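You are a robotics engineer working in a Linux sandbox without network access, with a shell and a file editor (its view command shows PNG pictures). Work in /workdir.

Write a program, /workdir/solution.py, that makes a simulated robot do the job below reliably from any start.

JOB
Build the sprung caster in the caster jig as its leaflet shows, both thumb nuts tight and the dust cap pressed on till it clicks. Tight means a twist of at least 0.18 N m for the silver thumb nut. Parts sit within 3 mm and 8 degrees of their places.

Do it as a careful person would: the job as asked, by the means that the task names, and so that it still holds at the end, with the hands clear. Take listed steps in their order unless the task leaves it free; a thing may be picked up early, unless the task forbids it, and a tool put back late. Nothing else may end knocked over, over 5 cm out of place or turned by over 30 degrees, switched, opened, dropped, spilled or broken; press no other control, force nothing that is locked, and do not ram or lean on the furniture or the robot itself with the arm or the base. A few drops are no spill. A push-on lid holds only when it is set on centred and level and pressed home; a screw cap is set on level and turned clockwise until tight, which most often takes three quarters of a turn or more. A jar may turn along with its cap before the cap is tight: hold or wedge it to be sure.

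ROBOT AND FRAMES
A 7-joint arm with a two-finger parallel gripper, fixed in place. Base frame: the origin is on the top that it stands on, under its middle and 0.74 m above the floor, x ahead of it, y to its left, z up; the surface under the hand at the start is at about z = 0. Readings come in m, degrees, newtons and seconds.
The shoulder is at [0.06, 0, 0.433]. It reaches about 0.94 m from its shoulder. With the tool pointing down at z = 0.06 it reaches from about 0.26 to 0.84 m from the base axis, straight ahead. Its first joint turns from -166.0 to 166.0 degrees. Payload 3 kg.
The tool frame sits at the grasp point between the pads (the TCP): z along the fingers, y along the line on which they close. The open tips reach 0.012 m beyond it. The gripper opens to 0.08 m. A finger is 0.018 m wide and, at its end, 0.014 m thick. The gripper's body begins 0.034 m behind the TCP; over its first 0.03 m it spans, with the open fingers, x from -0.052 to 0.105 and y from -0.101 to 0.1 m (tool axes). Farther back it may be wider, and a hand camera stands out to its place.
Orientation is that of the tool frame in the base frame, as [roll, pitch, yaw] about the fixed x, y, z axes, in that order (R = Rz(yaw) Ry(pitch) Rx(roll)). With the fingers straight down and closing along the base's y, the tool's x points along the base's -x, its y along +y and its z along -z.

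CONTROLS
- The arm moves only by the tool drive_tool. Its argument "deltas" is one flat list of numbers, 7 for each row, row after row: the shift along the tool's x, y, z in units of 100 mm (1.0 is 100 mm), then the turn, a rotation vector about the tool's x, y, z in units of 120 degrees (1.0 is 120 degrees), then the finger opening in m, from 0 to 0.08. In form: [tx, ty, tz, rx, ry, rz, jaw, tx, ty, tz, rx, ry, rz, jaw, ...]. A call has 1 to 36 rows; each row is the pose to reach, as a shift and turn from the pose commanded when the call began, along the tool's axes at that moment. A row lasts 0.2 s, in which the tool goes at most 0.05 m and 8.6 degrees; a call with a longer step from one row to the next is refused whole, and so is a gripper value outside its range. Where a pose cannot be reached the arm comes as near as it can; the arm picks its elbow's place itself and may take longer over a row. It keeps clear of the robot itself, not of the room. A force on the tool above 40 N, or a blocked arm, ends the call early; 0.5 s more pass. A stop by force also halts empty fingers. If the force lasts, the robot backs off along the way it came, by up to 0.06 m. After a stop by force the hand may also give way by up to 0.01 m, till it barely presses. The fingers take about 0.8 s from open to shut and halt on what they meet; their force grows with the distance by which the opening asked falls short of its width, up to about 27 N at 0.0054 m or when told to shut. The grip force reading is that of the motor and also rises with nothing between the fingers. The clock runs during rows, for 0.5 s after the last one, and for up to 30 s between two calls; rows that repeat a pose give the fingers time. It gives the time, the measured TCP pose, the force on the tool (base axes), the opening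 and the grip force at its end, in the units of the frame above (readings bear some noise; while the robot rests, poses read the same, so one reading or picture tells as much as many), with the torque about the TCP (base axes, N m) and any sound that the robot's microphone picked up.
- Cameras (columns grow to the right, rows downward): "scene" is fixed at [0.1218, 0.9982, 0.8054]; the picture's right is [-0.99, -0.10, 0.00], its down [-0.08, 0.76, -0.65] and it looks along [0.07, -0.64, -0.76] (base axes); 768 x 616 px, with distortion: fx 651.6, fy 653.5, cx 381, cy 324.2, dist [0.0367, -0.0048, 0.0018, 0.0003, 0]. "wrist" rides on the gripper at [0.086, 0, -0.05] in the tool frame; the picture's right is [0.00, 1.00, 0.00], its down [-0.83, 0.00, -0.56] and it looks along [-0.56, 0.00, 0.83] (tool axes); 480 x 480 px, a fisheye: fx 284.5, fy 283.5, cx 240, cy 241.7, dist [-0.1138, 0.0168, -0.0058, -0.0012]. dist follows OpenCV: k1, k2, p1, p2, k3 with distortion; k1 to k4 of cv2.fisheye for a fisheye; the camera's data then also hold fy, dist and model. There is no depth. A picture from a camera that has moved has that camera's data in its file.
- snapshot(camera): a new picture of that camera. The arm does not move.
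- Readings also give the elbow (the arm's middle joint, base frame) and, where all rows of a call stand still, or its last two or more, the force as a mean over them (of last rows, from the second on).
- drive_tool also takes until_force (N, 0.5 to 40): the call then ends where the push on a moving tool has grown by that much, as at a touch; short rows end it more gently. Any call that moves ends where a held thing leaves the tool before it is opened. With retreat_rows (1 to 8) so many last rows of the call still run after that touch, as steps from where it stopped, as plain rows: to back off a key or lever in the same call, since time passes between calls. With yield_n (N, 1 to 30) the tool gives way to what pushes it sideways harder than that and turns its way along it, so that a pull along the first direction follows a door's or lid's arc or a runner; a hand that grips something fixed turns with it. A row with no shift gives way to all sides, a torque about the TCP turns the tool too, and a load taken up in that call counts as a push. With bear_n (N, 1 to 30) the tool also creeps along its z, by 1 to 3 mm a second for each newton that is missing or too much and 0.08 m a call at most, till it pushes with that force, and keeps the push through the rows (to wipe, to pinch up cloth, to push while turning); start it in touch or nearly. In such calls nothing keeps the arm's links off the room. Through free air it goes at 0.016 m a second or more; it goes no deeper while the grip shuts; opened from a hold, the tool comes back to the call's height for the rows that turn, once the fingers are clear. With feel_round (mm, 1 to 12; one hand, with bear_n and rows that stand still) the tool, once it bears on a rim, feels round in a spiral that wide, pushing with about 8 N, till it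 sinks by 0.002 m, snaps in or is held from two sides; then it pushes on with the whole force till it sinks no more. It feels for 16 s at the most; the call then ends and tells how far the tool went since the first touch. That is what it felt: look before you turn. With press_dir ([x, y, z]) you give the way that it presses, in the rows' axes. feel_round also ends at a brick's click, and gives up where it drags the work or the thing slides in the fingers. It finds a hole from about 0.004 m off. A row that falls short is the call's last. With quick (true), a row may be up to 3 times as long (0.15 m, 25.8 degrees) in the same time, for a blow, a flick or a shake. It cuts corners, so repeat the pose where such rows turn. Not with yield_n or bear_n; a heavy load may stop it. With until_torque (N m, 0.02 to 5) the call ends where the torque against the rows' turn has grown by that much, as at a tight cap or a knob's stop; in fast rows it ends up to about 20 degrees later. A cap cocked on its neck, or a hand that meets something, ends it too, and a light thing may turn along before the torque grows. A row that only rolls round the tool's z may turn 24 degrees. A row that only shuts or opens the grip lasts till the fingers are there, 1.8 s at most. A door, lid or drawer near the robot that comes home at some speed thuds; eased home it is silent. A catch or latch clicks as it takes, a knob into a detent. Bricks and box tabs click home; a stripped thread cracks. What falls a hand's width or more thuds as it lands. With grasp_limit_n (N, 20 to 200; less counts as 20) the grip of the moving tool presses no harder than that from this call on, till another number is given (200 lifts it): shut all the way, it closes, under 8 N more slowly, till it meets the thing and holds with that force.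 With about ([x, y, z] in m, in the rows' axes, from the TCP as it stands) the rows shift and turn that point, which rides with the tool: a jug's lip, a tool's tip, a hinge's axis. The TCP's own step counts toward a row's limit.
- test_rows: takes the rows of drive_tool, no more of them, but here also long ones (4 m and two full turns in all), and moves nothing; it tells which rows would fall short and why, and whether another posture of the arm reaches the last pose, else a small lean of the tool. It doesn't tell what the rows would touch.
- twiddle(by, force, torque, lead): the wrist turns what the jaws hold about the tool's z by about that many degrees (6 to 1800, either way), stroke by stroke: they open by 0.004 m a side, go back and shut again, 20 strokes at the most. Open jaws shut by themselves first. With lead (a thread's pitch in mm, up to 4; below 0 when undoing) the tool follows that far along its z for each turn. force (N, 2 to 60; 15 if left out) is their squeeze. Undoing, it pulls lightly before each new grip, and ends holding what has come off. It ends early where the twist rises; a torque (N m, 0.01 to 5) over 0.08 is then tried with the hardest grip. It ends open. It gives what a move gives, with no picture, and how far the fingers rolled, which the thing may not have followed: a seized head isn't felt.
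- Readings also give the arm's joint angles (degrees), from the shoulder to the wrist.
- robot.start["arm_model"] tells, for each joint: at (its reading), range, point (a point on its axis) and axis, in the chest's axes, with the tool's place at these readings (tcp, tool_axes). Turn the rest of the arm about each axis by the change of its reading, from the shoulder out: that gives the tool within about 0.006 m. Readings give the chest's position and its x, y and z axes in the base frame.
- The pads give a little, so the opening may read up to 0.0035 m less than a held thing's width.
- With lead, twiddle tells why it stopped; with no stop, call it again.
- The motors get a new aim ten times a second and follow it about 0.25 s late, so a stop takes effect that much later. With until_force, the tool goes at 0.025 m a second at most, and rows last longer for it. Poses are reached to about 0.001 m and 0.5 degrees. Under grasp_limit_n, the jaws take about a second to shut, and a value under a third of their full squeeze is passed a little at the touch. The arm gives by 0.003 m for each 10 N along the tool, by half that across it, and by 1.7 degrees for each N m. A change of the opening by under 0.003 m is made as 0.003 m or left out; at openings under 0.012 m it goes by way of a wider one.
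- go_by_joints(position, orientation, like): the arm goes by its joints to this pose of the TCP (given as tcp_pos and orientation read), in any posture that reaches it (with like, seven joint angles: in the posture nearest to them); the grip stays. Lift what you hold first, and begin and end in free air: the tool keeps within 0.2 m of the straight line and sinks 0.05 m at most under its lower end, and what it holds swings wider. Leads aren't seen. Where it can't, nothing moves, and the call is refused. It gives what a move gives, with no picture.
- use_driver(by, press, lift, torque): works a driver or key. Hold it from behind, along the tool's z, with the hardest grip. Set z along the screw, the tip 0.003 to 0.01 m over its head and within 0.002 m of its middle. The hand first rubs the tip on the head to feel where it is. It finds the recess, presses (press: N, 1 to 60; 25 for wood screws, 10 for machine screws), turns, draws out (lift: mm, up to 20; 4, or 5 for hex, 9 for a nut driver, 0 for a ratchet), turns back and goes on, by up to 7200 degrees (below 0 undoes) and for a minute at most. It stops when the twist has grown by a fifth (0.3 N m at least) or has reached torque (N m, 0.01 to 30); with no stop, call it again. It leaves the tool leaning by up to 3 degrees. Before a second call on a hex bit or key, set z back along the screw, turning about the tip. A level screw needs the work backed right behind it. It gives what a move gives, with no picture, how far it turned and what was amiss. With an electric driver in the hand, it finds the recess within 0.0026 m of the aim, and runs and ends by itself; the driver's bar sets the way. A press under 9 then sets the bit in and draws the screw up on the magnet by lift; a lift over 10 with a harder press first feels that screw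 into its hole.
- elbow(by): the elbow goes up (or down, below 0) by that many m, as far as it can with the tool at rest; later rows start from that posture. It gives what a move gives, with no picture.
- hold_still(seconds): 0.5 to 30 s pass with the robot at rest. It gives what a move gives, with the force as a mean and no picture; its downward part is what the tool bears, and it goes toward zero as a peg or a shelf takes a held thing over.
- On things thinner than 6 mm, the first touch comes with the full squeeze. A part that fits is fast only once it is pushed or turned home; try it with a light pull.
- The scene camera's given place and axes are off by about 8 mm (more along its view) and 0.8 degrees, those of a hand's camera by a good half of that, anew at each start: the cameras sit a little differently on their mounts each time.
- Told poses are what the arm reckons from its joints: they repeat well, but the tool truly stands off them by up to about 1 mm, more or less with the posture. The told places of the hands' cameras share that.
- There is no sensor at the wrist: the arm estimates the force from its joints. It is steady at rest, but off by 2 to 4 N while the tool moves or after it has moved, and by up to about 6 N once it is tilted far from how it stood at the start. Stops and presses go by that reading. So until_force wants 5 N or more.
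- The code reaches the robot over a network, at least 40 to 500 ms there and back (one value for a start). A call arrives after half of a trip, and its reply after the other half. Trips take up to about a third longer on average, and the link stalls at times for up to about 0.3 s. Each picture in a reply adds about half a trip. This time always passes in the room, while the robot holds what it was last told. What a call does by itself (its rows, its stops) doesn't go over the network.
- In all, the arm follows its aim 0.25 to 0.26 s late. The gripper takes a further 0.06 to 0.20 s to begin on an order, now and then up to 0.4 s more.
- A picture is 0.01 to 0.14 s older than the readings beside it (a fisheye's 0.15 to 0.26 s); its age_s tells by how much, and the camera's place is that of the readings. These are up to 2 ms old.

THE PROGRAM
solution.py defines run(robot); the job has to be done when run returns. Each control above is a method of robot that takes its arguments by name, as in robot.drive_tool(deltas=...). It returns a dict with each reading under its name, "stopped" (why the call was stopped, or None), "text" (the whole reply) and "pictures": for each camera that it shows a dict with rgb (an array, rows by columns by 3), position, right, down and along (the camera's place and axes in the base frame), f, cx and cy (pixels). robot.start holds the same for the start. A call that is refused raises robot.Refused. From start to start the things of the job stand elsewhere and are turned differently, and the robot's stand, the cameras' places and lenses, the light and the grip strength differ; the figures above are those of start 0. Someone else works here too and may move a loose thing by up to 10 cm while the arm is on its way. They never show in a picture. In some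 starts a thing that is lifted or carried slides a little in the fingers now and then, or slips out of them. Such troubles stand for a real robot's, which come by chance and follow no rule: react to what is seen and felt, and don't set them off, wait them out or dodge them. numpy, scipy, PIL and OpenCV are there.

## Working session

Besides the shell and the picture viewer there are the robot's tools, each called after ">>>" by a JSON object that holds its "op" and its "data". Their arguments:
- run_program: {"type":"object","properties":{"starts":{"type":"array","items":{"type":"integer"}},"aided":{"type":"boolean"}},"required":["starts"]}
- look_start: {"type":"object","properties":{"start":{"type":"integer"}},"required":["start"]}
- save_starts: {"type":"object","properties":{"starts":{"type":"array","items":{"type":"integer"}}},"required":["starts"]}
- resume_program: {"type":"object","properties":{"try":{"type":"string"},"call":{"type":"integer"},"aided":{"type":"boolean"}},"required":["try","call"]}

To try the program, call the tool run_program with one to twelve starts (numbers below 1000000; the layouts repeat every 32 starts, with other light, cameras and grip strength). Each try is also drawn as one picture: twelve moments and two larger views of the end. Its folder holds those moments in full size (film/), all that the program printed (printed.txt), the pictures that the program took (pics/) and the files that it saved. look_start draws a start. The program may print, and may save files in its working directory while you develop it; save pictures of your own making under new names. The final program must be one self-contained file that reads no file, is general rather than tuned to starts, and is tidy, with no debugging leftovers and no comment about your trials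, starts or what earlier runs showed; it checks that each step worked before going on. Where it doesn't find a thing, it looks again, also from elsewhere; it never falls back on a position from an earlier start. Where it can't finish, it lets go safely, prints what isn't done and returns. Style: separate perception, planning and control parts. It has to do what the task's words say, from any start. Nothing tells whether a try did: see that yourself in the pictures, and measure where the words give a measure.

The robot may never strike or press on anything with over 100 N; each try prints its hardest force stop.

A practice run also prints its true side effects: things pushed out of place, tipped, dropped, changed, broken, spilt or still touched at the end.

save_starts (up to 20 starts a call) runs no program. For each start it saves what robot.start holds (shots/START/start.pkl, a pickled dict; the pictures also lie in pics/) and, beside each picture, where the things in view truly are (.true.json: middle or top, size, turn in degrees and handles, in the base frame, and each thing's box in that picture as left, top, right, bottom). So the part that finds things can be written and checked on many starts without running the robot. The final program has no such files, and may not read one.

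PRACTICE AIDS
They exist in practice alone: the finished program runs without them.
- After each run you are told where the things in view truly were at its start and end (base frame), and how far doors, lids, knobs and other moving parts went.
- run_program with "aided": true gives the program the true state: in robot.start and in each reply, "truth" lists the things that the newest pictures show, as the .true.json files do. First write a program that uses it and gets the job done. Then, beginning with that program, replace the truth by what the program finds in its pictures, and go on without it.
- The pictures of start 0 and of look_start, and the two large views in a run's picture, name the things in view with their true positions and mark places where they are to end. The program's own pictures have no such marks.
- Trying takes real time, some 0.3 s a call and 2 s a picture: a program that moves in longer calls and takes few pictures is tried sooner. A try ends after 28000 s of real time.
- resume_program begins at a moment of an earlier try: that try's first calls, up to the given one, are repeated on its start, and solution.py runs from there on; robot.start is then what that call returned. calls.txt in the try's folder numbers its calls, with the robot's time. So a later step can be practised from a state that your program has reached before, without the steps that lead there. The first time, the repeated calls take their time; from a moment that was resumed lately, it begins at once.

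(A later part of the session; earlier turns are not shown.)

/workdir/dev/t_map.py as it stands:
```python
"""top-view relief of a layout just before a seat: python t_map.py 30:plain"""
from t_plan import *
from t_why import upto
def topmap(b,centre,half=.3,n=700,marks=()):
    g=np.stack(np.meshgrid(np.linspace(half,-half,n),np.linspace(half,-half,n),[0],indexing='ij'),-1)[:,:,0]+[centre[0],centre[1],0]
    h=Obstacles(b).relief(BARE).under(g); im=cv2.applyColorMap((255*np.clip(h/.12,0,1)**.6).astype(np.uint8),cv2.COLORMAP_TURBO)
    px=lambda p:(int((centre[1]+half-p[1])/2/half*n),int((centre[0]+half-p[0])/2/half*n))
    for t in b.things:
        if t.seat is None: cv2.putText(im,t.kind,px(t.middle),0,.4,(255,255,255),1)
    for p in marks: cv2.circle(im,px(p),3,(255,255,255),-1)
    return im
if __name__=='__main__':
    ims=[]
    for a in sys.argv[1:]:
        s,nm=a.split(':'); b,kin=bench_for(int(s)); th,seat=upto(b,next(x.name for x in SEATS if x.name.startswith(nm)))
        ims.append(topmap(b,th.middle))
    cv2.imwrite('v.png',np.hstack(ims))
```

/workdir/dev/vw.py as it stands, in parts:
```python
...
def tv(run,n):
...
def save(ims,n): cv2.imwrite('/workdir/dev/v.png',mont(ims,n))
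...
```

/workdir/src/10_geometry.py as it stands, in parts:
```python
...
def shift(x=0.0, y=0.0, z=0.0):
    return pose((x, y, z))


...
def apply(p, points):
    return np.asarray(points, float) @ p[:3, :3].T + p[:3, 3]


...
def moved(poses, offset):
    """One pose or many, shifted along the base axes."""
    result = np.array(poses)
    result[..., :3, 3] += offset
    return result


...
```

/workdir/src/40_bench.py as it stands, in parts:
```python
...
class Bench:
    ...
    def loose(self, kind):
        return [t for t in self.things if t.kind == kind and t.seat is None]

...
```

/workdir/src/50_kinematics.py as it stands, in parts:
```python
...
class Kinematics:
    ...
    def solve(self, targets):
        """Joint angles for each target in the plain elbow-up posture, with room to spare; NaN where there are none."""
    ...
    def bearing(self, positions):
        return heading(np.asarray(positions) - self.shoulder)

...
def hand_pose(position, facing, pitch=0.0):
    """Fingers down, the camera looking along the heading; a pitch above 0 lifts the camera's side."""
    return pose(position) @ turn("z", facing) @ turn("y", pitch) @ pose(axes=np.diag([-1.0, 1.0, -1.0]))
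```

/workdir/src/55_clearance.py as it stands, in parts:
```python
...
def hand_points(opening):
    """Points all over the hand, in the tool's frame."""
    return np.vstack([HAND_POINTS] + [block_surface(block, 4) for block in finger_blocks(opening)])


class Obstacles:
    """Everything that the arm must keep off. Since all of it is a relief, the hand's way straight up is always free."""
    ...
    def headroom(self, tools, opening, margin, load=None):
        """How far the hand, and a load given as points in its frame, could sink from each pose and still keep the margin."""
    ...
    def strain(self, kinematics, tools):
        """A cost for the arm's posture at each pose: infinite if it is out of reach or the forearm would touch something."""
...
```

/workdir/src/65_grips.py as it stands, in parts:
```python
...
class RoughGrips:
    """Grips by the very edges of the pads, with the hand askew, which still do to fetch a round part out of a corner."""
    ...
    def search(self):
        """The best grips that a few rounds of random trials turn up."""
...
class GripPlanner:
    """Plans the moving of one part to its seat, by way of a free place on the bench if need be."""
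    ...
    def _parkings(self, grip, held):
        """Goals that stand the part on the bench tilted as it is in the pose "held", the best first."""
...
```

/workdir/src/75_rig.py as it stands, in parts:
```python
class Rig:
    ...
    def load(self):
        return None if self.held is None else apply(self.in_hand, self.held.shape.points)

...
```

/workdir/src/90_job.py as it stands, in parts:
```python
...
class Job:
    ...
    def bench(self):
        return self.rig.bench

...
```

```bash
cd /workdir; cat src/42_finding.py src/40_bench.py
```

```text
# =============================================================================
# Perception: finding the boards, the leaflet and the parts
# =============================================================================

# A hue is (log red / green, log blue / green), reckoned from that of the bare bench.
HUES = {"bench": (0, 0), "grey": (0.14, -0.11), "wood": (0.29, -0.37), "red": (0.65, -0.15),
        "yellow": (0.33, -0.75), "green": (-0.35, -0.4)}
COLOUR_OF = {"studded leg": "red", "plain leg": "red", "wheel": "yellow", "spacer": "yellow", "bumper": "green"}
WORK_AREA = (-0.46, 0.46, -0.25, 0.28)


def bench_colour(bench, views):
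    points = bench.spots(WORK_AREA)
    return np.median(np.vstack([sample(view.rgb, view.project(points[view.sees(points)])) for view in views]), 0)


def tones(bench, view):
    """For each pixel whether it is paler than the bench, and the index of the nearest of the hues."""
    if view.tones is None:
        log = np.log((cv2.GaussianBlur(view.rgb.astype(np.float32), (0, 0), 1.0) + 6) / (bench.colour + 6))
        hues = log[..., ::2] - log[..., 1:2]
        view.tones = log.mean(2) > 0.12, np.argmin([((hues - hue) ** 2).sum(2) for hue in HUES.values()], 0).astype(np.uint8)
    return view.tones


def coloured(bench, view, colour):
    return tones(bench, view)[1] == list(HUES).index(colour)


def find_rectangle(bench, views, masks, height, size, area, sides=(1, 1, 1, 1)):
    """The pose of a rectangle that the masks fill, and that they do not overstep at its chosen sides."""
    chart = Chart(bench.jig[:3, 3], 0.65, 0.005)
    image, allowed = chart.merge(views, [mask - 0.5 for mask in masks], height), bench.within(area, chart.points(0))
    window, half, found = Chart((0, 0), np.hypot(*size) / 2 + 0.02, chart.cell), np.array(size) / 2, []
    for facing in heading(bench.jig[:3, 0]) + np.arange(-90, 90, 3):
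        x, y, _ = np.moveaxis(apply(turn("z", -facing), window.points(0)), -1, 0)
        beyond = np.array([-x - half[0], x - half[0], -y - half[1], y - half[1]])
        inside, rim = beyond.max(0) < 0, (beyond.max(0) < 0.02) & (np.array(sides)[beyond.argmax(0)] > 0)
        template = inside / inside.sum() - (rim & ~inside) / (rim & ~inside).sum()
        _, score, _, spot = cv2.minMaxLoc(cv2.filter2D(image, -1, template), allowed.astype(np.uint8))
        found.append((score, shift(*chart.place(spot)) @ turn("z", facing)))
    return max(found, key=lambda f: f[0])[1]


def find_leaflet(bench, views):
    """The leaflet's pose, from its lower edge."""
    pale = [tones(bench, view)[0] & coloured(bench, view, "grey") for view in views]
    strip = find_rectangle(bench, views, pale, 0.002, (0.42, 0.03), (-0.15, 0.25, 0.15, 0.36), (1, 1, 1, 0))
    return fit(SHAPES["leaflet"], views, strip @ shift(y=0.0965 - 0.015), (15, 10, 0, 0, 0, 3), (12, 8, 6, 4, 3))


def find_board(bench, views, kind):
    """A kitting board's pose and the support for it."""
    loaded = Shape().add(SHAPES[kind], np.eye(4))
    for k, (part, place) in enumerate(KIT[kind]):
        if (kind, k) not in bench.empty_holders:
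            loaded.add(SHAPES[part], place)
    wood = [coloured(bench, view, "wood") for view in views]
    for other in bench.boards():
        if other.kind != kind:
            wood = [mask > view.silhouette(other.shape, other.pose) for mask, view in zip(wood, views)]
    rough = find_rectangle(bench, views, wood, 0.01, np.ptp(SHAPES[kind].points, axis=0)[:2], (-0.42, 0.42, -0.25, 0.25))
    rough, _ = fit(SHAPES[kind], views, rough, (8, 8, 0, 0, 0, 3), (8, 6, 4))
    return max((fit(loaded, views, rough @ turn("z", a), (3, 3, 0, 0, 0, 1), (3, 2)) for a in (0, 180)), key=lambda f: f[1])


@lru_cache(None)
def resting_ups(kind):
    """The directions, in its own axes, that can point up while a part that is not round lies on a flat floor."""
    normals, heights = hull_faces(kind)
    ups = []
    for up in (settled(kind, -normal) for normal in normals[np.argsort(heights)]):
        if all(angle_between(up, other) > 30 for other in ups):
            ups.append(up)
    return ups


@lru_cache(None)
def attitudes(kind):
    """Turns that cover the ways in which the part may lie, also propped on the edge of something."""
    if kind in ROUND:
        rings = [(0, 1), (25, 6), (48, 10), (70, 12), (90, 16), (110, 12), (132, 10), (155, 6), (180, 1)]
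        rings = rings[:5] if kind in END_FOR_END else rings
        return [turn("z", 360 * k / count) @ turn("y", tilt) for tilt, count in rings for k in range(count)]
    return [turn("z", facing) @ turn_onto(up, UP) for up in resting_ups(kind) for facing in range(0, 360, 10)]


def set_on_floor(bench, shape, attitude, place):
    """The pose with this attitude and its middle over the place, with its lowest point on the floor there."""
    lowest = ((shape.points - shape.middle) @ attitude[2, :3]).min()
    return pose((*place[:2], bench.floor(place[:2]) - lowest), attitude[:3, :3]) @ pose(-shape.middle)


def signs_of(bench, view, kind):
    """Where the picture has this kind's colour or, if it has none to speak of, edges; known things are left out."""
    known = np.zeros_like(view.usable)
    for shape, where, is_floor in bench.scenery():
        known |= view.silhouette(shape, where, first_body=is_floor)
        if is_floor:
            index, pixel, _, _ = edges_in_view(shape, view, inverse(view.pose) @ where)
            ends = view.project(apply(where, shape.points[index, None] + shape.spans[index, None] * [[-0.5], [0.5]]))
            cv2.polylines(known, ends.round().astype(np.int32), False, 1)
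    signs = coloured(bench, view, COLOUR_OF[kind]) if kind in COLOUR_OF else np.clip(view.edge_maps().max(0) / 255 - 0.15, 0, 1)
    return signs * (cv2.dilate(known | (view.usable == 0), np.ones((7, 7))) == 0)


def likely_places(bench, views, kind, area):
    """Points at which a part of this kind may lie, the likeliest first."""
    x0, x1, y0, y1 = area
    chart = Chart(apply(bench.jig, [(x0 + x1) / 2, (y0 + y1) / 2, 0]), np.hypot(x1 - x0, y1 - y0) / 2, 0.004)
    heights = bench.floor(chart.places) + 0.01
    size = min(SHAPES[kind].radius, 0.03) / chart.cell
    merged = chart.merge(views, [signs_of(bench, view, kind) for view in views], heights)
    merged = cv2.GaussianBlur(merged * bench.within(area, chart.points(0)), (0, 0), size / 2)
    peaks = (merged == ndimage.maximum_filter(merged, int(2 * size) + 1)) & (merged > 0.08)
    return chart.points(heights)[peaks][np.argsort(-merged[peaks])]


def best_shift(shape, view, where, reach):
    """Slide the shape's outline over the picture. Returns the score and the pose, at the same height, of the best match."""
    _, pixel, normal, weight = edges_in_view(shape, view, inverse(view.pose) @ where)
    if len(pixel) < 8:
        return 0.0, where
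    maps, thin = view.edge_maps(), slice(None, None, len(pixel) // 120 + 1)
    direction = np.round(np.arctan2(normal[thin, 1], normal[thin, 0]) / (np.pi / 8)).astype(int) % 8
    steps = np.arange(-reach, reach + 1, 1 + reach // 9)
    column, row = (np.clip(np.round(pixel[thin, k, None]).astype(int) + steps, 0, maps.shape[2 - k] - 1) for k in (0, 1))
    nearness = maps[direction[:, None, None], row[:, :, None], column[:, None, :]]
    score = np.tensordot(weight[thin] / weight[thin].sum() / 255, nearness, 1)
    down, across = np.unravel_index(score.argmax(), score.shape)
    middle = apply(where, shape.middle)
    matched = view.at_height(view.project(middle) + (steps[across], steps[down]), middle[2])
    return float(score.max()), moved(where, matched - middle)


def colour_share(bench, views, kind, where):
    """How much of the part's silhouette has the part's colour."""
    masks = [view.silhouette(SHAPES[kind], where) & view.usable for view in views]
    colours = [COLOUR_OF[kind]] if kind in COLOUR_OF else ["grey", "bench"]
    hits = [(coloured(bench, view, colour) & mask).sum() for view, mask in zip(views, masks) for colour in colours]
    return sum(hits) / (sum(mask.sum() for mask in masks) + 1)


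def lying_flat(bench, kind, where):
    """The nearest pose in which the part rests squarely on the floor, or None if it is far from any."""
    shape, up = SHAPES[kind], where[2, :3]
    rest = settled(kind, up)
    if kind in ROUND:
        rest = apply(turn(np.cross(UP, up) + 1e-9, angle_between(rest, UP)), UP)
    flat = set_on_floor(bench, shape, where @ turn_onto(rest, up), apply(where, shape.middle))
    close = angle_between(up, rest) < 15 and distance(apply(flat, shape.middle), apply(where, shape.middle)) < 0.005
    return flat if close else None


class Sighting:
    """A pose in which the pictures show a part, how well they bear it out, and whether it rests squarely."""

    def __init__(self, bench, views, kind, guess):
        shape = SHAPES[kind]
        self.pose, self.support = fit(shape, views, guess, (6, 6, 4, 10, 10, 10), (6, 5, 4, 3, 2, 2), slack=0.2)
        flat = lying_flat(bench, kind, self.pose)
        self.flat = False
        if flat is not None:
            flat, support = fit(shape, views, flat, (4, 4, 0, 0, 0, 8), (4, 3, 2, 2), slack=0.2)
            may_be_propped = np.ptp(bench.floor(apply(flat, shape.points))) > 0
            if support > self.support * (0.95 if may_be_propped else 0.72):
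                self.pose, self.support, self.flat = flat, support, True
        self.middle = apply(self.pose, shape.middle)
        outline = apply(self.pose, shape.points)
        sunk = bench.floor(outline).min() - outline[:, 2].min()
        self.merit = (self.support + 0.08 * self.flat) * min(1.0, colour_share(bench, views, kind, self.pose) / 0.4)
        self.merit *= np.interp(sunk, (0.002, 0.012), (1, 0.3))


def shows_well(view, point):
    return view.sees(point[None])[0] and angle_between(view.eye - point, UP) < 50


def match_attitudes(bench, view, kind, place):
    """The poses about that place whose outlines suit one picture best."""
    shape = SHAPES[kind]
    reach = int(np.clip(0.7 * shape.radius * view.focal[0] / distance(view.eye, place), 5, 30))
    matches = [best_shift(shape, view, set_on_floor(bench, shape, attitude, place), reach) for attitude in attitudes(kind)]
    matches = sorted(matches, key=lambda match: -match[0])[:3]
    if kind not in ROUND:
        tilts = [turn((np.cos(a), np.sin(a), 0), 7 * k) for k in (1, 2, 3) for a in np.arange(6 * k) * np.pi / 3 / k]
        middle = apply(matches[0][1], shape.middle)
        tilted = [best_shift(shape, view, turned_about(middle, tilt, matches[0][1]), reach // 2) for tilt in tilts]
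        matches = matches[:2] + sorted(tilted, key=lambda match: -match[0])[:2]
    return [where for score, where in matches if score > 0.15]


def examine(bench, views, kind, place):
    """The best sighting of a part of this kind about that place, or None."""
    views = sorted((view for view in views if shows_well(view, place)), key=lambda view: distance(view.eye, place))[:3]
    guesses = [where for view in views[:2] for where in match_attitudes(bench, view, kind, place)]
    return max((Sighting(bench, views, kind, where) for where in guesses), key=lambda s: s.merit, default=None)


def sightings(bench, views, kind, area):
    """Sightings of parts of this kind that are not on record, the most convincing first."""
    places = likely_places(bench, views, kind, area)[:bench.missing(kind) + 4]
    found = [s for s in (examine(bench, views, kind, place) for place in places) if s is not None and s.merit > 0.35]
    taken = Relief(bench.jig, bench.solids(bench.boards()), 0.004)
    found = [s for s in found if taken.under(s.middle) < s.middle[2] - 0.002]
    found.sort(key=lambda s: -s.merit)
    return [s for k, s in enumerate(found) if all(distance(s.middle, other.middle) > SHAPES[kind].radius for other in found[:k])]


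def take_stock(bench, views):
    """Renew the record of all that is not yet fitted, from pictures of the whole bench."""
    bench.colour = bench_colour(bench, views)
    bench.things = bench.fitted()
    leaflet, support = find_leaflet(bench, views)
    if support > 0.25:
        bench.things.append(Thing("leaflet", leaflet))
        for view in views:
            view.blockers.append((SHAPES["leaflet"], leaflet))
    for kind, holders in KIT.items():
        board, support = find_board(bench, views, kind)
        if support > 0.35:
            parts = [Thing(part, board @ place, holder=(kind, k)) for k, (part, place) in enumerate(holders)]
            bench.things += [Thing(kind, board)] + [part for part in parts if part.holder not in bench.empty_holders]
    for kind in sorted({seat.kind for seat in SEATS}, key=lambda kind: -SHAPES[kind].radius):
        if bench.missing(kind) > 0:
            found = [s for s in sightings(bench, views, kind, WORK_AREA) if s.merit > 0.5]
            bench.things += [Thing(kind, s.pose, steady=False) for s in found[:bench.missing(kind)]]


# =============================================================================
# What is known about the bench
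# =============================================================================

class Thing:
    """A thing on the bench. It is "steady" when it is known to rest squarely, on the floor or in its holder."""

    def __init__(self, kind, where, steady=True, holder=None):
        self.kind, self.pose, self.steady, self.holder = kind, where, steady, holder
        self.shape = SHAPES[kind]
        self.seat = None
        self.failed_grips = []

    @property
    def middle(self):
        return apply(self.pose, self.shape.middle)


class Bench:
    """The jig, the furniture round it and the things found so far."""

    def __init__(self, jig):
        self.jig = jig
        self.things = []
        self.colour = None
        self.empty_holders = set()
        self.last_seen = {}
        self.hauled_from = {}
        self.doubted = []

    def loose(self, kind):
        return [t for t in self.things if t.kind == kind and t.seat is None]

    def fitted(self):
        return [t for t in self.things if t.seat is not None]

    def open_seats(self):
        return [seat for seat in SEATS if all(t.seat is not seat for t in self.things)]

    def missing(self, kind):
        """How many parts of this kind are still needed but not known to lie anywhere."""
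        return sum(seat.kind == kind for seat in self.open_seats()) - len(self.loose(kind))

    def lose(self, thing, point):
        """Strike a part off the record, to be looked for round that point."""
        self.things.remove(thing)
        self.empty_holders.add(thing.holder)
        self.last_seen[thing.kind] = point

    def is_doubted(self, thing):
        return any(distance(thing.middle, point) < 0.015 for point in self.doubted)

    def doubt(self, thing):
        """Have another part looked for, in case this troublesome one is something else."""
        if thing.holder is None and not self.is_doubted(thing):
            self.doubted.append(thing.middle)
            self.lose(thing, thing.middle)

    def move_board(self, board, motion):
        for thing in self.riders(board) + [board]:
            thing.pose = motion @ thing.pose

    def pose_of(self, name):
        """The pose of the jig or of the part in the named seat; while that seat is empty, the pose that it will have."""
        if name == "jig":
            return self.jig
        seat = next(seat for seat in SEATS if seat.name == name)
        return next((t.pose for t in self.things if t.seat is seat), self.home(seat)[0])

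    def home(self, seat):
        """The pose of a part in this seat, and the direction from which it comes in."""
        host = self.pose_of(seat.host)
        return host @ seat.place, host[:3, :3] @ seat.way

    def boards(self):
        return [t for t in self.things if t.kind in KIT]

    def riders(self, board):
        """The parts that lie on this board."""
        size = board.shape.points.max(0)[:2]
        parts = [t for t in self.things if t.seat is None and t.kind not in (*KIT, "leaflet")]
        return [t for t in parts if (np.abs(apply(inverse(board.pose), t.middle)[:2]) < size).all()]

    def board_under(self, thing):
        return next((board for board in self.boards() if thing in self.riders(board)), None)

    def parts_near(self, point, reach):
        """The parts within reach of the point that lie about outside the boards' holders, the nearest first."""
        parts = [t for t in self.things if t.seat is None and t.holder is None and t.kind not in (*KIT, "leaflet")]
        return sorted((t for t in parts if distance(t.middle, point) < reach), key=lambda t: distance(t.middle, point))

    def foreseen(self, seat):
        """The bench as it will be when it is this seat's turn."""
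        future = Bench(self.jig)
        used_up = {s.kind for s in SEATS} - {s.kind for s in SEATS[SEATS.index(seat):]}
        future.things = [t for t in self.things if t.seat is not None or t.kind not in used_up]
        for earlier in SEATS[len(self.fitted()):SEATS.index(seat)]:
            part = Thing(earlier.kind, future.home(earlier)[0])
            part.seat = earlier
            future.things.append(part)
        return future

    def leaflet_poses(self):
        """Where the leaflet stands or, while it hasn't been seen, the foremost places where it might."""
        guesses = [self.jig @ shift(x, 0.3) @ turn("z", a) for x in (-0.03, 0.12) for a in (-12, 12)]
        return [t.pose for t in self.loose("leaflet")] or guesses

    def floor(self, places):
        """The height of the bench, a board or the jig under these places."""
        places = np.asarray(places, float)
        height = np.zeros(places.shape[:-1])
        for shape, where in [(b.shape, b.pose) for b in self.boards()] + [(SHAPES["jig"], self.jig)]:
            size = shape.bodies[0][1].max(0)
            local = (places[..., :2] - where[:2, 3]) @ where[:2, :2]
            height = np.where((np.abs(local) <= size[:2]).all(-1), size[2], height)
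        return height

    def within(self, area, points):
        x, y, _ = np.moveaxis(apply(inverse(self.jig), points), -1, 0)
        return (area[0] < x) & (x < area[1]) & (area[2] < y) & (y < area[3])

    def spots(self, area, spacing=0.025):
        """Points on the floor all over an area of the jig's frame (x0, x1, y0, y1), but for those under furniture."""
        x0, x1, y0, y1 = area
        grid = np.stack(np.meshgrid(np.arange(x0, x1, spacing), np.arange(max(y0, BENCH_FRONT), y1, spacing), [0]), -1)
        points = apply(self.jig, grid.reshape(-1, 3))
        points[:, 2] = self.floor(points) + 0.005
        for shape, where in self.blockers():
            local = apply(inverse(where), points)
            points = points[~shape.hides(local, 100 * UP, -0.005)]
        return points

    def area_round(self, point, half_size):
        x, y, _ = apply(inverse(self.jig), point)
        return x - half_size, x + half_size, y - half_size, y + half_size

    def focus(self, view, point):
        """The view, for use on what lies at this point: from now on the things round that count as blockers."""
        near = [(t.shape, t.pose) for t in self.things if t.kind != "leaflet"] + [(SHAPES["jig"], self.jig)]
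        near = [(shape, where) for shape, where in near if distance(apply(where, shape.middle), point) < shape.radius + 0.1]
        view.blockers += [(shape, where) for shape, where in near if not shape.contains(apply(inverse(where), point))]
        return view

    def scenery(self):
        """The shape and pose of all that is known, and whether parts may lie on top of it."""
        things = [(t.shape, t.pose, t.kind in KIT) for t in self.things]
        return things + [(SHAPES["jig"], self.jig, True), (FIXTURE_SHAPE, self.jig, False), (STAND_SHAPE, np.eye(4), False)]

    def solids(self, without=()):
        """The shape and pose of all that may be touched, and by how much it may be larger than it is thought to be."""
        solids = [(t.shape, t.pose, 0.0) for t in self.things if t.kind != "leaflet" and t not in without]
        solids += [(SHAPES["leaflet"], where, 0.01) for where in self.leaflet_poses()]
        return solids + [(SHAPES["jig"], self.jig, 0.0), (FIXTURE_SHAPE, self.jig, 0.002), (WALL_SHAPE, self.jig, 0.004),
                         (STAND_SHAPE, np.eye(4), 0.004)]

    def blockers(self):
        """Large things that may stand in the way of a look."""
        leaflets = [(t.shape, t.pose) for t in self.loose("leaflet")]
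        return [(FIXTURE_SHAPE, self.jig), (STAND_SHAPE, np.eye(4))] + leaflets


FIXTURE_SHAPE, WALL_SHAPE, STAND_SHAPE = block_shape(FIXTURES), block_shape(WALLS), block_shape(STAND)


class Relief:
    """A map of how high things stand on the bench, each widened by "side" and raised by "up"; what hangs above the ceiling is left out."""

    CORNER, CELLS = np.array([-750, -800, 0]) * MM, np.array([1400, 1350])

    def __init__(self, jig, solids, side=0.0, up=0.0, ceiling=np.inf):
        self.from_base = pose(-self.CORNER) @ inverse(jig)
        self.height = np.full(self.CELLS, up, np.float32)
        for shape, where, doubt in solids:
            for window, lowest, top in self._stamps(shape, (self.from_base @ where).tobytes(), side + doubt, up + doubt):
                if lowest < ceiling:
                    np.maximum(self.height[window], top, out=self.height[window])

    @staticmethod
    @lru_cache(200)
    def _stamps(shape, packed_pose, side, up):
        """For each of the shape's bodies: the cells under it, how low it reaches and its height over those cells."""
        stamps = []
        for planes, corners in Shape().add(shape, np.frombuffer(packed_pose).reshape(4, 4)).bodies:
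            limits = np.array([corners[:, :2].min(0) - side, corners[:, :2].max(0) + side + MM]) / MM
            window = tuple(slice(*ends) for ends in np.clip(limits.astype(int), 0, Relief.CELLS).T)
            x, y = ((ticks + 0.5) * MM for ticks in np.ogrid[window])
            top, bottom = np.full((x.size, y.size), np.inf), -np.inf
            for a, b, c, offset in planes:
                level = offset + np.hypot(side * np.hypot(a, b), up * c) - a * x - b * y
                if c > -1e-4:
                    top = np.minimum(top, level / max(c, 1e-4))
                else:
                    bottom = np.maximum(bottom, level / c)
            stamps.append((window, corners[:, 2].min(), np.where(top >= bottom, top, 0).astype(np.float32)))
        return stamps

    def _height_at(self, x, y):
        column, row = (np.clip((v / MM).astype(np.int32), 0, count - 1) for v, count in zip((x, y), self.CELLS))
        return self.height.take(column * self.CELLS[1] + row)

    def under(self, points):
        """The height under each point."""
        x, y, _ = np.moveaxis(apply(self.from_base, points), -1, 0)
        return self._height_at(x, y)

    def headroom(self, poses, points):
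        """For each pose of a body that is given by points, how far it could sink before it touched something."""
        maps = (self.from_base @ np.reshape(poses, (-1, 4, 4)))[:, :3].astype(np.float32)
        points = np.vstack([points.T, np.ones(len(points))]).astype(np.float32)
        room = np.empty(len(maps))
        for first in range(0, len(maps), 50):
            x, y, z = np.moveaxis(maps[first:first + 50] @ points, 1, 0)
            room[first:first + 50] = (z - self._height_at(x, y)).min(1)
        return room
```

```bash
cd /workdir; cat src/60_routes.py src/50_kinematics.py; cd dev; W=250 ./lg 045_start265 '===== pivot nut' 12; sed -n 339,354p ../runs/045_start265/calls.txt | tr '\n' ';'
```

```text
# =============================================================================
# Planning: routes and places to look from
# =============================================================================

ROW_TIME, ROW_TURN = 0.2, 8.0
CAMERA_PLACE, CAMERA_TILT = np.array([0.086, 0.0, -0.05]), 34.2


def line(start, end, speed):
    """The rows of a straight move."""
    turning = np.linalg.norm(rotation_vector(inverse(start) @ end)) / ROW_TURN
    count = int(np.ceil(max(distance(start[:3, 3], end[:3, 3]) / (speed * ROW_TIME), turning, 1) - 1e-6))
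    return [between(start, end, (k + 1) / count) for k in range(count)]


def looking_at(point, facing, pitch, slant, range_):
    """The tool's pose from which the camera sees the point that far off, slant degrees from straight down."""
    hand = hand_pose((0, 0, 0), facing, pitch)
    sight = apply(turn("z", facing) @ turn("y", -slant), -UP)
    return pose(np.asarray(point) - range_ * sight - apply(hand, CAMERA_PLACE)) @ hand


def in_sight(bench, tool, points, farthest):
    """Which of the points the hand's camera would show well: from above, not too far off and with nothing in front."""
    camera = tool @ pose(CAMERA_PLACE) @ turn("y", -CAMERA_TILT)
    sight = apply(inverse(camera), points)
    length = np.linalg.norm(sight, axis=1)
    seen = (sight[:, 2] > 0.72 * length) & (sight[:, 0] > -0.22 * length) & (length < farthest)
    seen &= camera[2, 3] - points[:, 2] > 0.75 * length
    for shape, where in bench.blockers():
        seen[seen] = ~shape.hides(apply(inverse(where), points[seen]), apply(inverse(where), camera[:3, 3]))
    return seen


def roof_corners(heights):
    """Where the lowest profile that bends only downward, and is nowhere under these heights, has its corners."""
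    corners = [0]
    while corners[-1] < len(heights) - 1:
        ahead = heights[corners[-1] + 1:] - heights[corners[-1]]
        slopes = ahead / np.arange(1, len(ahead) + 1)
        corners.append(corners[-1] + 1 + np.flatnonzero(slopes > slopes.max() - 1e-9)[-1])
    return corners


@lru_cache(None)
def ways_to_look(range_, slant):
    """Tool poses that look at the origin, and a cost for how far each is from the wished view along x."""
    options = [(looking_at((0, 0, 0), swing, pitch, slant + flatter, range_ + farther),
                abs(swing) / 60 + abs(pitch) / 25 + flatter / 15 + farther / 0.04)
               for swing in range(-180, 180, 30) for pitch in (0, -15, 15, -30) for flatter in (0, 15, 30)
               for farther in (0, 0.04, 0.09) if -18 < CAMERA_TILT - pitch - slant - flatter < 34]
    return np.array([tool for tool, _ in options]), np.array([cost for _, cost in options])


def cheapest(costs):
    """The indices of the finite costs, the lowest first."""
    order = np.argsort(costs, kind="stable")
    return order[np.isfinite(costs[order])]


class Router:
    """Finds ways for the hand that the arm can follow and that touch nothing."""

    SPEED = 0.2

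    def __init__(self, kinematics):
        self.kinematics = kinematics

    def _polar(self, tool):
        """Radius, bearing, height, twist and lean: in these terms a straight line swings round the shoulder."""
        kin = self.kinematics
        bearing, twist = kin.bearing(tool[:3, 3]), kin.twist(tool)
        lean = rotation_vector(inverse(hand_pose((0, 0, 0), bearing + twist)) @ pose(axes=tool[:3, :3]))
        return np.array([distance(tool[:2, 3], kin.shoulder[:2]), bearing, tool[2, 3], twist, *lean])

    def _cartesian(self, polar):
        radius, bearing, height, twist = polar[:, :4].T
        tools = np.tile(hand_pose(self.kinematics.shoulder * [1, 1, 0], 0), (len(polar), 1, 1))
        facing = Rotation.from_rotvec(np.outer(bearing + twist, UP), degrees=True).as_matrix()
        tools[:, :3, :3] = facing @ tools[:, :3, :3] @ Rotation.from_rotvec(polar[:, 4:], degrees=True).as_matrix()
        return moved(tools, np.column_stack([radius * np.cos(np.radians(bearing)), radius * np.sin(np.radians(bearing)), height]))

    def _steps(self, a, b, length, degrees):
        """Even steps from a to b in polar terms, none of which shifts or turns the hand by more than that."""
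        tools = self._cartesian(np.linspace(a, b, 11))
        shifts = distance(tools[1:, :3, 3], tools[:-1, :3, 3])
        turns = Rotation.from_matrix(tools[1:, :3, :3] @ tools[:-1, :3, :3].transpose(0, 2, 1)).magnitude()
        count = int(np.ceil(10 * max(shifts.max() / length, np.degrees(turns.max()) / degrees) - 1e-6))
        return np.linspace(a, b, count + 1)[1:]

    def _over_things(self, obstacles, stops, opening, load, squeeze):
        """The corners of a way through the stops that is raised as far as it must be.

        With squeeze, it may pass things closely near its ends, which lets it leave the foot of a wall.
        """
        legs = [stops[:1]] + [self._steps(a, b, 0.01, 4) for a, b in zip(stops, stops[1:])]
        way = np.vstack(legs)
        room = obstacles.headroom(self._cartesian(way), opening, WIDE, load)
        if squeeze:
            ends = np.r_[:min(4, len(way)), -min(4, len(way)):0]
            room[ends] = obstacles.headroom(self._cartesian(way[ends]), opening, TIGHT, load) - WIDE[1]
        heights = way[:, 2] + np.ceil(np.maximum(-room, 0) / 0.01) * 0.01
        corners = roof_corners(heights)
        way[:, 2] = np.interp(np.arange(len(way)), corners, heights[corners])
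        return way[np.union1d(corners, np.cumsum([len(leg) for leg in legs]) - 1)]

    def routes(self, obstacles, start, goal, opening, load=None):
        """Clear ways from start to goal as rows, the most direct first."""
        a, b = self._polar(start), self._polar(goal)
        detours = [[], *([[np.clip(p[0], near, far), p[1], max(p[2], low), p[3], *p[4:] * leaning] for p in (a, b)]
                         for near, far, low, leaning in ((0.33, 0.70, 0, 1), (0.36, 0.62, 0.15, 0)))]
        options = []
        for squeeze in (False, True):
            for rank, vias in enumerate(detours):
                corners = self._over_things(obstacles, np.array([a, *vias, b]), opening, load, squeeze)
                options.append((rank + 2 * squeeze + corners[:, 2].max() / 0.05, corners))
        for _, corners in sorted(options, key=lambda option: option[0]):
            stops = [a, *corners, b]
            rows = np.vstack([self._steps(p, q, self.SPEED * ROW_TIME, ROW_TURN) for p, q in zip(stops, stops[1:])] + [b])
            path = self._cartesian(rows)
            if np.isfinite(obstacles.strain(self.kinematics, path[1:] if len(path) > 1 else path)).all():
                yield list(path)

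    def rate_views(self, obstacles, tools, costs, opening):
        """The costs of looking from these poses, with the arm's strain added; infinite where the hand has no room."""
        costs = np.where(obstacles.headroom(tools, opening, WIDE) > 0.005, costs, np.inf)
        free = np.isfinite(costs)
        costs[free] += obstacles.strain(self.kinematics, tools[free])
        return costs

    def viewpoints(self, obstacles, point, facing, range_, slant, opening):
        """Tool poses that give a clear sight of the point, those nearest to the wished view first."""
        tools, costs = ways_to_look(range_, slant)
        tools = pose(point) @ turn("z", facing) @ tools
        surround = point + np.vstack([np.column_stack([circle(0.015, count=6), np.zeros(6)]), [0, 0, 0]])
        sight = (tools[:, :3, :3] @ CAMERA_PLACE + tools[:, :3, 3])[:, None, None] - surround[:, None]
        rays = surround[:, None] + np.linspace(0.15, 0.9, 16)[:, None] * sight
        hidden = (rays[..., 2] < obstacles.relief(BARE).under(rays)).any(2).mean(1)
        return tools[cheapest(self.rate_views(obstacles, tools, costs + 6 * hidden, opening))]

    def lookouts(self, obstacles, start, points, range_, opening):
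        """Tool poses from which many of the points show, the most rewarding first, each with those that it shows."""
        kin = self.kinematics
        aims = points[np.unique(np.round(points[:, :2] / (0.25 * range_)), axis=0, return_index=True)[1]]
        stances = ((0, 10, 10), (0, -10, 30), (70, 10, 10), (-70, 10, 10), (110, 0, 25), (-100, 0, 25))
        tools = np.array([looking_at(aim, kin.bearing(aim) + twist, pitch, slant, range_)
                          for aim in aims for twist, pitch, slant in stances])
        effort = 4 + 4 * distance(start[:3, 3], tools[:, :3, 3]) + np.abs(kin.twist(tools) - kin.twist(start)) / 100
        effort = self.rate_views(obstacles, tools, effort, opening)
        options = [(in_sight(obstacles.bench, tools[k], points, 1.3 * range_), k) for k in cheapest(effort)]
        return [(tools[k], seen) for seen, k in sorted(options, key=lambda option: -option[0].sum() / effort[option[1]])]


# =============================================================================
# Planning: the arm's kinematics
# =============================================================================

class Kinematics:
    """The arm's chain, from the model that the robot gives at the start. It works on many poses at once."""

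    def __init__(self, start):
        model = start["arm_model"]
        chest = pose(start["chest position"], np.array(start["chest axes"], float).T)
        self.at = np.radians(model["at"])
        low, high = np.array(model["range"], float).T
        spare = np.array([5, 5, 5, 2, 5, 3, 10])
        self.low, self.high = np.radians(low + spare), np.radians(high - spare)
        self.low[3] = np.radians(38)
        self.points = apply(chest, model["point"])
        self.axes = unit(np.array(model["axis"]) @ chest[:3, :3].T)
        self.screws = np.zeros((7, 4, 4))
        self.screws[:, :3, :3] = np.cross(np.eye(3), self.axes[:, None])
        self.screws[:, :3, 3] = np.cross(self.points, self.axes)
        self.tool = measured_pose(start)
        self.shoulder = self.points[1]

    def chain(self, joints):
        """For rows of joint angles: the tool's poses, and each joint's point and axis."""
        link, points, axes = np.tile(np.eye(4), (len(joints), 1, 1)), [], []
        for angle, point, axis, screw in zip((joints - self.at).T[..., None, None], self.points, self.axes, self.screws):
            points.append(link[:, :3, :3] @ point + link[:, :3, 3])
            axes.append(link[:, :3, :3] @ axis)
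            link = link @ (np.eye(4) + np.sin(angle) * screw + (1 - np.cos(angle)) * (screw @ screw))
        return link @ self.tool, np.stack(points, 1), np.stack(axes, 1)

    def _step(self, joints, targets, tidy):
        """One step toward the targets. Returns the new joint angles and how far off the old ones were."""
        tools, points, axes = self.chain(joints)
        turning = Rotation.from_matrix(targets[:, :3, :3] @ tools[:, :3, :3].transpose(0, 2, 1)).as_rotvec()
        error = np.hstack([targets[:, :3, 3] - tools[:, :3, 3], 0.3 * turning])
        miss = np.linalg.norm(error, axis=1)
        error = (error * 0.12 / np.maximum(miss, 0.12)[:, None])[..., None]
        effects = np.concatenate([np.cross(axes, tools[:, None, :3, 3] - points), 0.3 * axes], 2)
        wish, free = -tidy * joints * [0, 0, 0.15, 0, 0.05, 0, 0], np.ones_like(joints)
        for _ in range(2):
            rows = effects * free[..., None]
            jacobian = rows.transpose(0, 2, 1)
            weights = np.linalg.solve(jacobian @ rows + 2e-4 * np.eye(6), error - jacobian @ wish[..., None])
            change = wish * free + (rows @ weights)[..., 0]
            free[((joints <= self.low) & (change < 0)) | ((joints >= self.high) & (change > 0))] = 0
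        return np.clip(joints + change, self.low, self.high), miss

    def solve(self, targets):
        """Joint angles for each target in the plain elbow-up posture, with room to spare; NaN where there are none."""
        targets = np.reshape(targets, (-1, 4, 4))
        joints = np.tile(np.radians([0, 30, 0, 125, 0, 25, 0]), (len(targets), 1))
        joints[:, 0], joints[:, 6] = np.radians(self.bearing(targets[:, :3, 3])), -np.radians(self.twist(targets))
        unsolved = np.arange(len(targets))
        for step in range(25):
            if len(unsolved):
                joints[unsolved], miss = self._step(joints[unsolved], targets[unsolved], step < 6)
                unsolved = unsolved[(miss > 0.001) | (step < 6)]
        joints[unsolved] = np.nan
        return joints

    def bearing(self, positions):
        return heading(np.asarray(positions) - self.shoulder)

    def twist(self, tools):
        """How far the hand is turned about its own z from facing away from the shoulder."""
        x, z = tools[..., :3, 0], tools[..., :3, 2]
        level_x = x + x[..., 2:] * (z - UP) / np.maximum(1 - z[..., 2:], 1e-6)
        return (heading(-level_x) - self.bearing(tools[..., :3, 3]) + 125) % 360 - 125


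def measured_pose(reading):
    return pose(reading["tcp_pos"], Rotation.from_euler("xyz", reading["orientation"], degrees=True).as_matrix())


def hand_pose(position, facing, pitch=0.0):
    """Fingers down, the camera looking along the heading; a pitch above 0 lifts the camera's side."""
    return pose(position) @ turn("z", facing) @ turn("y", pitch) @ pose(axes=np.diag([-1.0, 1.0, -1.0]))
[339 t596] ===== pivot nut real 1106 cpu 92 peak 301MB now 177
[339 t596] travel NO WAY to [25.6 -286.1 88.] twist 5 lean 0 
[344 t605] test_rows [-105. -12. 9. 172. 50. 20. -112.] 10 row 6, 7, 8, 9, 10 (row 6: joint 4 at its end (1 is at the shoulder); short by 0.017 m and 2.0 degrees; another posture of the arm reaches the last pose
[348 t609] test_rows [-121. -24. 25. 172. 47. 33. -108.] 10 row 6, 7, 8, 9, 10 (row 6: joint 4 at its end (1 is at the shoulder); short by 0.017 m and 2.0 degrees; another posture of the arm reaches the last pose
[349 t609] travel NO WAY to [20.7 -280.8 54.2] twist 17 lean 0 
[352 t616] inspect nut v342,352 d[-0.2 0.3 0.] r[-0. -0. 0.3] at [24.8 -309. 7.8] steady True s0.54 TRUE[0.2 0. 0.2] (20s)
[352 t616] _make_way !! the hand can't get at the nut
[352 t616] travel NO WAY to [420.6 -252. 193.] twist -46 lean 0 
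[352 t616] travel NO WAY to [389.8 -248.5 193.] twist -74 lean 0 
[352 t616] travel NO WAY to [449.1 -239.5 193.] twist -20 lean 0 
[352 t616] travel NO WAY to [418.2 -236.3 172.5] twist -48 lean 15 
[352 t616] travel NO WAY to [364.8 -230.1 193.] twist -104 lean 0 
339 596.5 s snapshot;340 598.1 s test_rows;341 602.9 s drive_tool;342 603.2 s snapshot;343 605.4 s go_by_joints;344 605.8 s test_rows;345 606.2 s test_rows;346 607.6 s drive_tool;347 609.0 s go_by_joints;348 609.6 s test_rows;349 609.9 s test_rows;350 610.5 s test_rows;351 615.5 s drive_tool;352 615.8 s snapshot;353 648.0 s drive_tool;
```

```bash
cd /workdir/dev; cat > t_x.py <<'EOF'
from vw import *
from t_map import topmap
ims=[]
v=tv('045_start265',352); b=v.bench; T=v.tool
ims.append(topmap(b,[.025,-.309],.25,500,apply(T,hand_points(.037))[::9])); ims.append(cv2.resize(np.ascontiguousarray(v.rgb[:,:,::-1]),(500,500)))
n=max(int(f[-7:-4]) for f in glob.glob('/workdir/runs/045_start268/v*.pkl'))
v=tv('045_start268',n); b=v.bench; T=v.tool
ims.append(topmap(b,[.163,.354],.25,500)); ims.append(cv2.resize(np.ascontiguousarray(v.rgb[:,:,::-1]),(500,500)))
save(ims,2)
EOF
python t_x.py
```

```text
(no output)
```

View /workdir/dev/v.png

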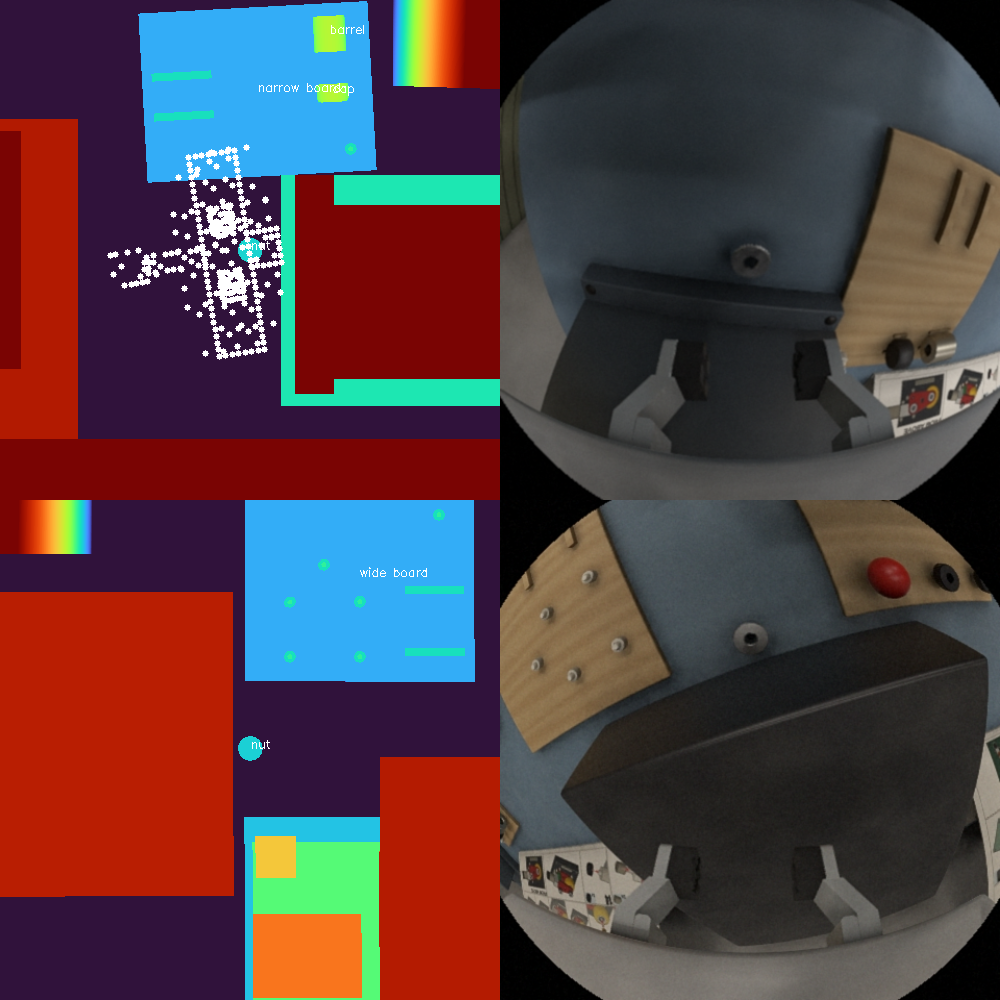

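```bash
cd /workdir/dev; F="grep -v -e track_in_hand -e track_board -e _descend.lag -e test_rows -e \].track.cap"; W=170 ./lg 045_start272 '===== dust cap' 70 | $F | head -48
```

```text
[496 t783] ===== dust cap real 1802 cpu 118 peak 310MB now 179
[499 t786] track_assembly v499 d[0.1 0.1 0.] r[0. -0. -0.4] TT 
[502 t790] inspect cap v502 d[-0.8 0.3 -0.2] r[-0.1 0.1 -0.5] at [327.3 -105.7 25.4] tilt 90 steady True s0.6 TRUE[0.7 2.7 0.6] tilt 90 
[511 t802] grasp !! the cap is not where it was
[514 t804] track_assembly v514 d[0.1 -0.1 -0.] r[0. 0. 0.] TT 
[520 t812] inspect cap None d[0.2 0.3 0.] r[-0. 0. 0.] at [327.3 -105.2 25.3] tilt 90 steady False sNone TRUE[-43.3 -32.8 0.7] tilt 90 (9s)
[539 t839] take_stock v523,526,529,532,535,539 leaflet [634.5 -145.7 131.6] TRUE[7.5 -13.3 1.4]; wide board [694.2 264.5 11.5] TRUE[-0.2 0.5 0.5]; narrow board [279.9 -46
[546 t853] inspect cap None d[-0.7 -1.3 0.] r[-0. 0. 0.2] at [327.9 -105.1 25.6] tilt 90 steady True sNone TRUE[-43.9 -32.9 0.4] tilt 90 (11s)
[558 t866] sightings cap [(0.6, [284.0, -140.0, 24.0])] 
[561 t869] travel NO WAY to [283.5 -139.9 96.5] twist 66 lean 0 
[564 t872] inspect cap v561,564 d[-0.7 -0.2 2.4] r[-3.2 -2.1 -179.8] at [282.8 -140.1 26.] tilt 90 steady True s0.6 TRUE[1.2 2.1 0.] tilt 90 
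[564 t872] search cap (23s)
[567 t875] inspect cap v567 d[0.5 -0.1 -0.2] r[0. -0. 1.1] at [283.2 -140.2 25.8] tilt 90 steady True s0.63 TRUE[0.8 2.2 0.2] tilt 90 
[575 t885] grasp cap True style ('endways', -90, 3) w17.8 twist -34 lean 0 (13s)
[580 t893] _look_at_load v580 d[0.1 0.8 0.6] r[0.1 -0. 0.1] s0.86 
[585 t901] park done (27s)
[588 t904] track_assembly v588 d[0.2 0.6 -0.] r[0. -0. 0.] TT 
[594 t912] inspect cap v591,594 d[-0.6 -3.9 1.5] r[-166.1 61.7 -0.4] at [370.4 249.8 16.] tilt 90 steady True s0.68 TRUE[-1.4 1.2 0.] tilt 90 (9s)
[602 t926] grasp cap True style ('across', -90, 3) w30.4 twist -58 lean 0 (15s)
[607 t933] _look_at_load v607 d[0. 0.4 0.3] r[0. 0.4 -0.] s0.70 
[609 t938] drive stopped in row 10: the force on the tool changed by as much as was ask F[0.9 1.6 0.5] w30.4 {'until_force': 6}  
[612 t942] park done (16s)
[615 t944] track_assembly v615 d[0.3 -0.1 0.] r[0.1 -0. -0.1] TT 
[621 t952] inspect cap v618,621 d[2.8 -1.5 0.4] r[-63.7 -163.7 -0.2] at [373.1 253.2 16.] tilt 90 steady True s0.67 TRUE[-1.1 1.8 0.] tilt 90 (9s)
[629 t964] grasp cap True style ('across', -90, 3) w30.8 twist 29 lean 0 (15s)
[634 t969] _look_at_load v634 d[-0. -0.2 -0.] r[0. 0.3 -0.] s0.67 
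[636 t973] drive stopped in row 10: the force on the tool changed by as much as was ask F[0. -1.4 -0.6] w30.8 {'until_force': 6}  
[639 t977] park done (15s)
[642 t980] track_assembly v642 d[0.1 -0. 0.] r[0.1 -0. -0.2] TT 
[648 t988] inspect cap v645,648 d[0.7 0.1 0.4] r[-64.6 -163.2 -0.1] at [371.4 253.2 15.9] tilt 90 steady True s0.68 TRUE[-1.4 1.8 0.1] tilt 90 (11s)
[656 t1000] grasp cap True style ('across', -90, 3) w30.8 twist 29 lean 0 (16s)
[661 t1004] _look_at_load v661 d[0. 0.2 -0.2] r[0. 0.3 -0.] s0.71 
[663 t1009] drive stopped in row 10: the force on the tool changed by as much as was ask F[-0.5 0.2 0.3] w30.8 {'until_force': 6}  
[666 t1013] park done (15s)
[669 t1015] track_assembly v669 d[-0.5 0.4 -0.] r[0.1 -0. 0.3] TT 
[675 t1023] inspect cap v672,675 d[0. -0.7 0.6] r[-64. -166.1 0.1] at [370.1 253.4 16.] tilt 90 steady True s0.67 TRUE[-1.1 1.6 0.] tilt 90 (12s)
[683 t1036] grasp cap True style ('across', -90, 3) w30.8 twist 30 lean 0 (18s)
[688 t1040] _look_at_load v688 d[-0. 0. 0.1] r[0. 0.4 -0.] s0.68 
[690 t1044] drive stopped in row 10: the force on the tool changed by as much as was ask F[-0.2 1.8 -0.5] w30.8 {'until_force': 6}  
[693 t1048] park done (15s)
```

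```bash
cd /workdir/dev; cat > t_x.py <<'EOF'
from vw import *
def job_at(run,k):
    n,job,seats=pickle.load(open(f'/workdir/runs/{run}/ck{k:02d}.pkl','rb')); SEATS[:]=seats
    for t in job.rig.bench.things: t.shape=SHAPES[t.kind]
    return job
if __name__=='__main__':
    job=job_at('045_start265',11); kin=job.kinematics; b=job.bench; th=b.loose('nut')[0]; print(kin.shoulder,th.middle,np.degrees(kin.high))
    O=Obstacles(b,(th,)); bearing=kin.bearing(th.middle)
    for tw in (-10,0,10):
      for pitch in (0,-4,-8,-12,-16,-20):
        T=hand_pose(th.middle+[0,0,.008],bearing+tw+7,pitch)@shift(x=.005)
        print(tw,pitch,(O.headroom(T,.033,CLOSE)*1000).round(1),[np.degrees(kin.solve(moved(T,UP*h))[0][3]).round() for h in (0,.02,.05,.1)],[O.strain(kin,moved(T,UP*h)[None]).round(1)[0] for h in (0,.02,.05,.1)])
    R=RoughGrips(kin,O,th); g=R.search(); print(len(g))
    P=GripPlanner(kin,b,th,SEATS[11]); print(len(P._free_places),[len(P._parkings(x,th.pose)) for x in g])
EOF
python t_x.py
```

```text
[ 0.0598 -0.0002  0.4329] [ 0.0251 -0.3093  0.0078] [159.  94. 159. 172. 159. 176. 109.]
-10 0 [-155.4] [np.float64(158.0), np.float64(160.0), np.float64(164.0), np.float64(168.0)] [np.float64(0.0), np.float64(0.0), np.float64(0.0), np.float64(0.0)]
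-10 -4 [-152.2] [np.float64(159.0), np.float64(162.0), np.float64(165.0), np.float64(170.0)] [np.float64(0.0), np.float64(0.0), np.float64(0.0), np.float64(0.0)]
-10 -8 [1.7] [np.float64(nan), np.float64(nan), np.float64(166.0), np.float64(171.0)] [np.float64(inf), np.float64(inf), np.float64(0.0), np.float64(0.0)]
-10 -12 [0.9] [np.float64(nan), np.float64(nan), np.float64(nan), np.float64(nan)] [np.float64(inf), np.float64(inf), np.float64(inf), np.float64(inf)]
-10 -16 [0.1] [np.float64(nan), np.float64(nan), np.float64(nan), np.float64(nan)] [np.float64(inf), np.float64(inf), np.float64(inf), np.float64(inf)]
-10 -20 [-0.6] [np.float64(nan), np.float64(nan), np.float64(nan), np.float64(nan)] [np.float64(inf), np.float64(inf), np.float64(inf), np.float64(inf)]
0 0 [-155.4] [np.float64(158.0), np.float64(160.0), np.float64(164.0), np.float64(168.0)] [np.float64(0.0), np.float64(0.0), np.float64(0.0), np.float64(0.0)]
0 -4 [-152.2] [np.float64(159.0), np.float64(161.0), np.float64(165.0), np.float64(170.0)] [np.float64(0.0), np.float64(0.0), np.float64(0.0), np.float64(0.0)]
0 -8 [1.7] [np.float64(nan), np.float64(nan), np.float64(166.0), np.float64(171.0)] [np.float64(inf), np.float64(inf), np.float64(0.0), np.float64(0.0)]
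0 -12 [0.9] [np.float64(nan), np.float64(nan), np.float64(nan), np.float64(nan)] [np.float64(inf), np.float64(inf), np.float64(inf), np.float64(inf)]
0 -16 [0.1] [np.float64(nan), np.float64(nan), np.float64(nan), np.float64(nan)] [np.float64(inf), np.float64(inf), np.float64(inf), np.float64(inf)]
0 -20 [-0.6] [np.float64(nan), np.float64(nan), np.float64(nan), np.float64(nan)] [np.float64(inf), np.float64(inf), np.float64(inf), np.float64(inf)]
10 0 [-155.4] [np.float64(158.0), np.float64(160.0), np.float64(164.0), np.float64(168.0)] [np.float64(0.0), np.float64(0.0), np.float64(0.0), np.float64(0.0)]
10 -4 [-152.2] [np.float64(159.0), np.float64(161.0), np.float64(165.0), np.float64(170.0)] [np.float64(0.0), np.float64(0.0), np.float64(0.0), np.float64(0.0)]
10 -8 [-149.1] [np.float64(nan), np.float64(nan), np.float64(166.0), np.float64(171.0)] [np.float64(inf), np.float64(inf), np.float64(0.0), np.float64(0.0)]
10 -12 [0.9] [np.float64(nan), np.float64(nan), np.float64(nan), np.float64(172.0)] [np.float64(inf), np.float64(inf), np.float64(inf), np.float64(0.1)]
10 -16 [0.1] [np.float64(nan), np.float64(nan), np.float64(nan), np.float64(nan)] [np.float64(inf), np.float64(inf), np.float64(inf), np.float64(inf)]
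10 -20 [-0.6] [np.float64(nan), np.float64(nan), np.float64(nan), np.float64(nan)] [np.float64(inf), np.float64(inf), np.float64(inf), np.float64(inf)]
0
10 []
```

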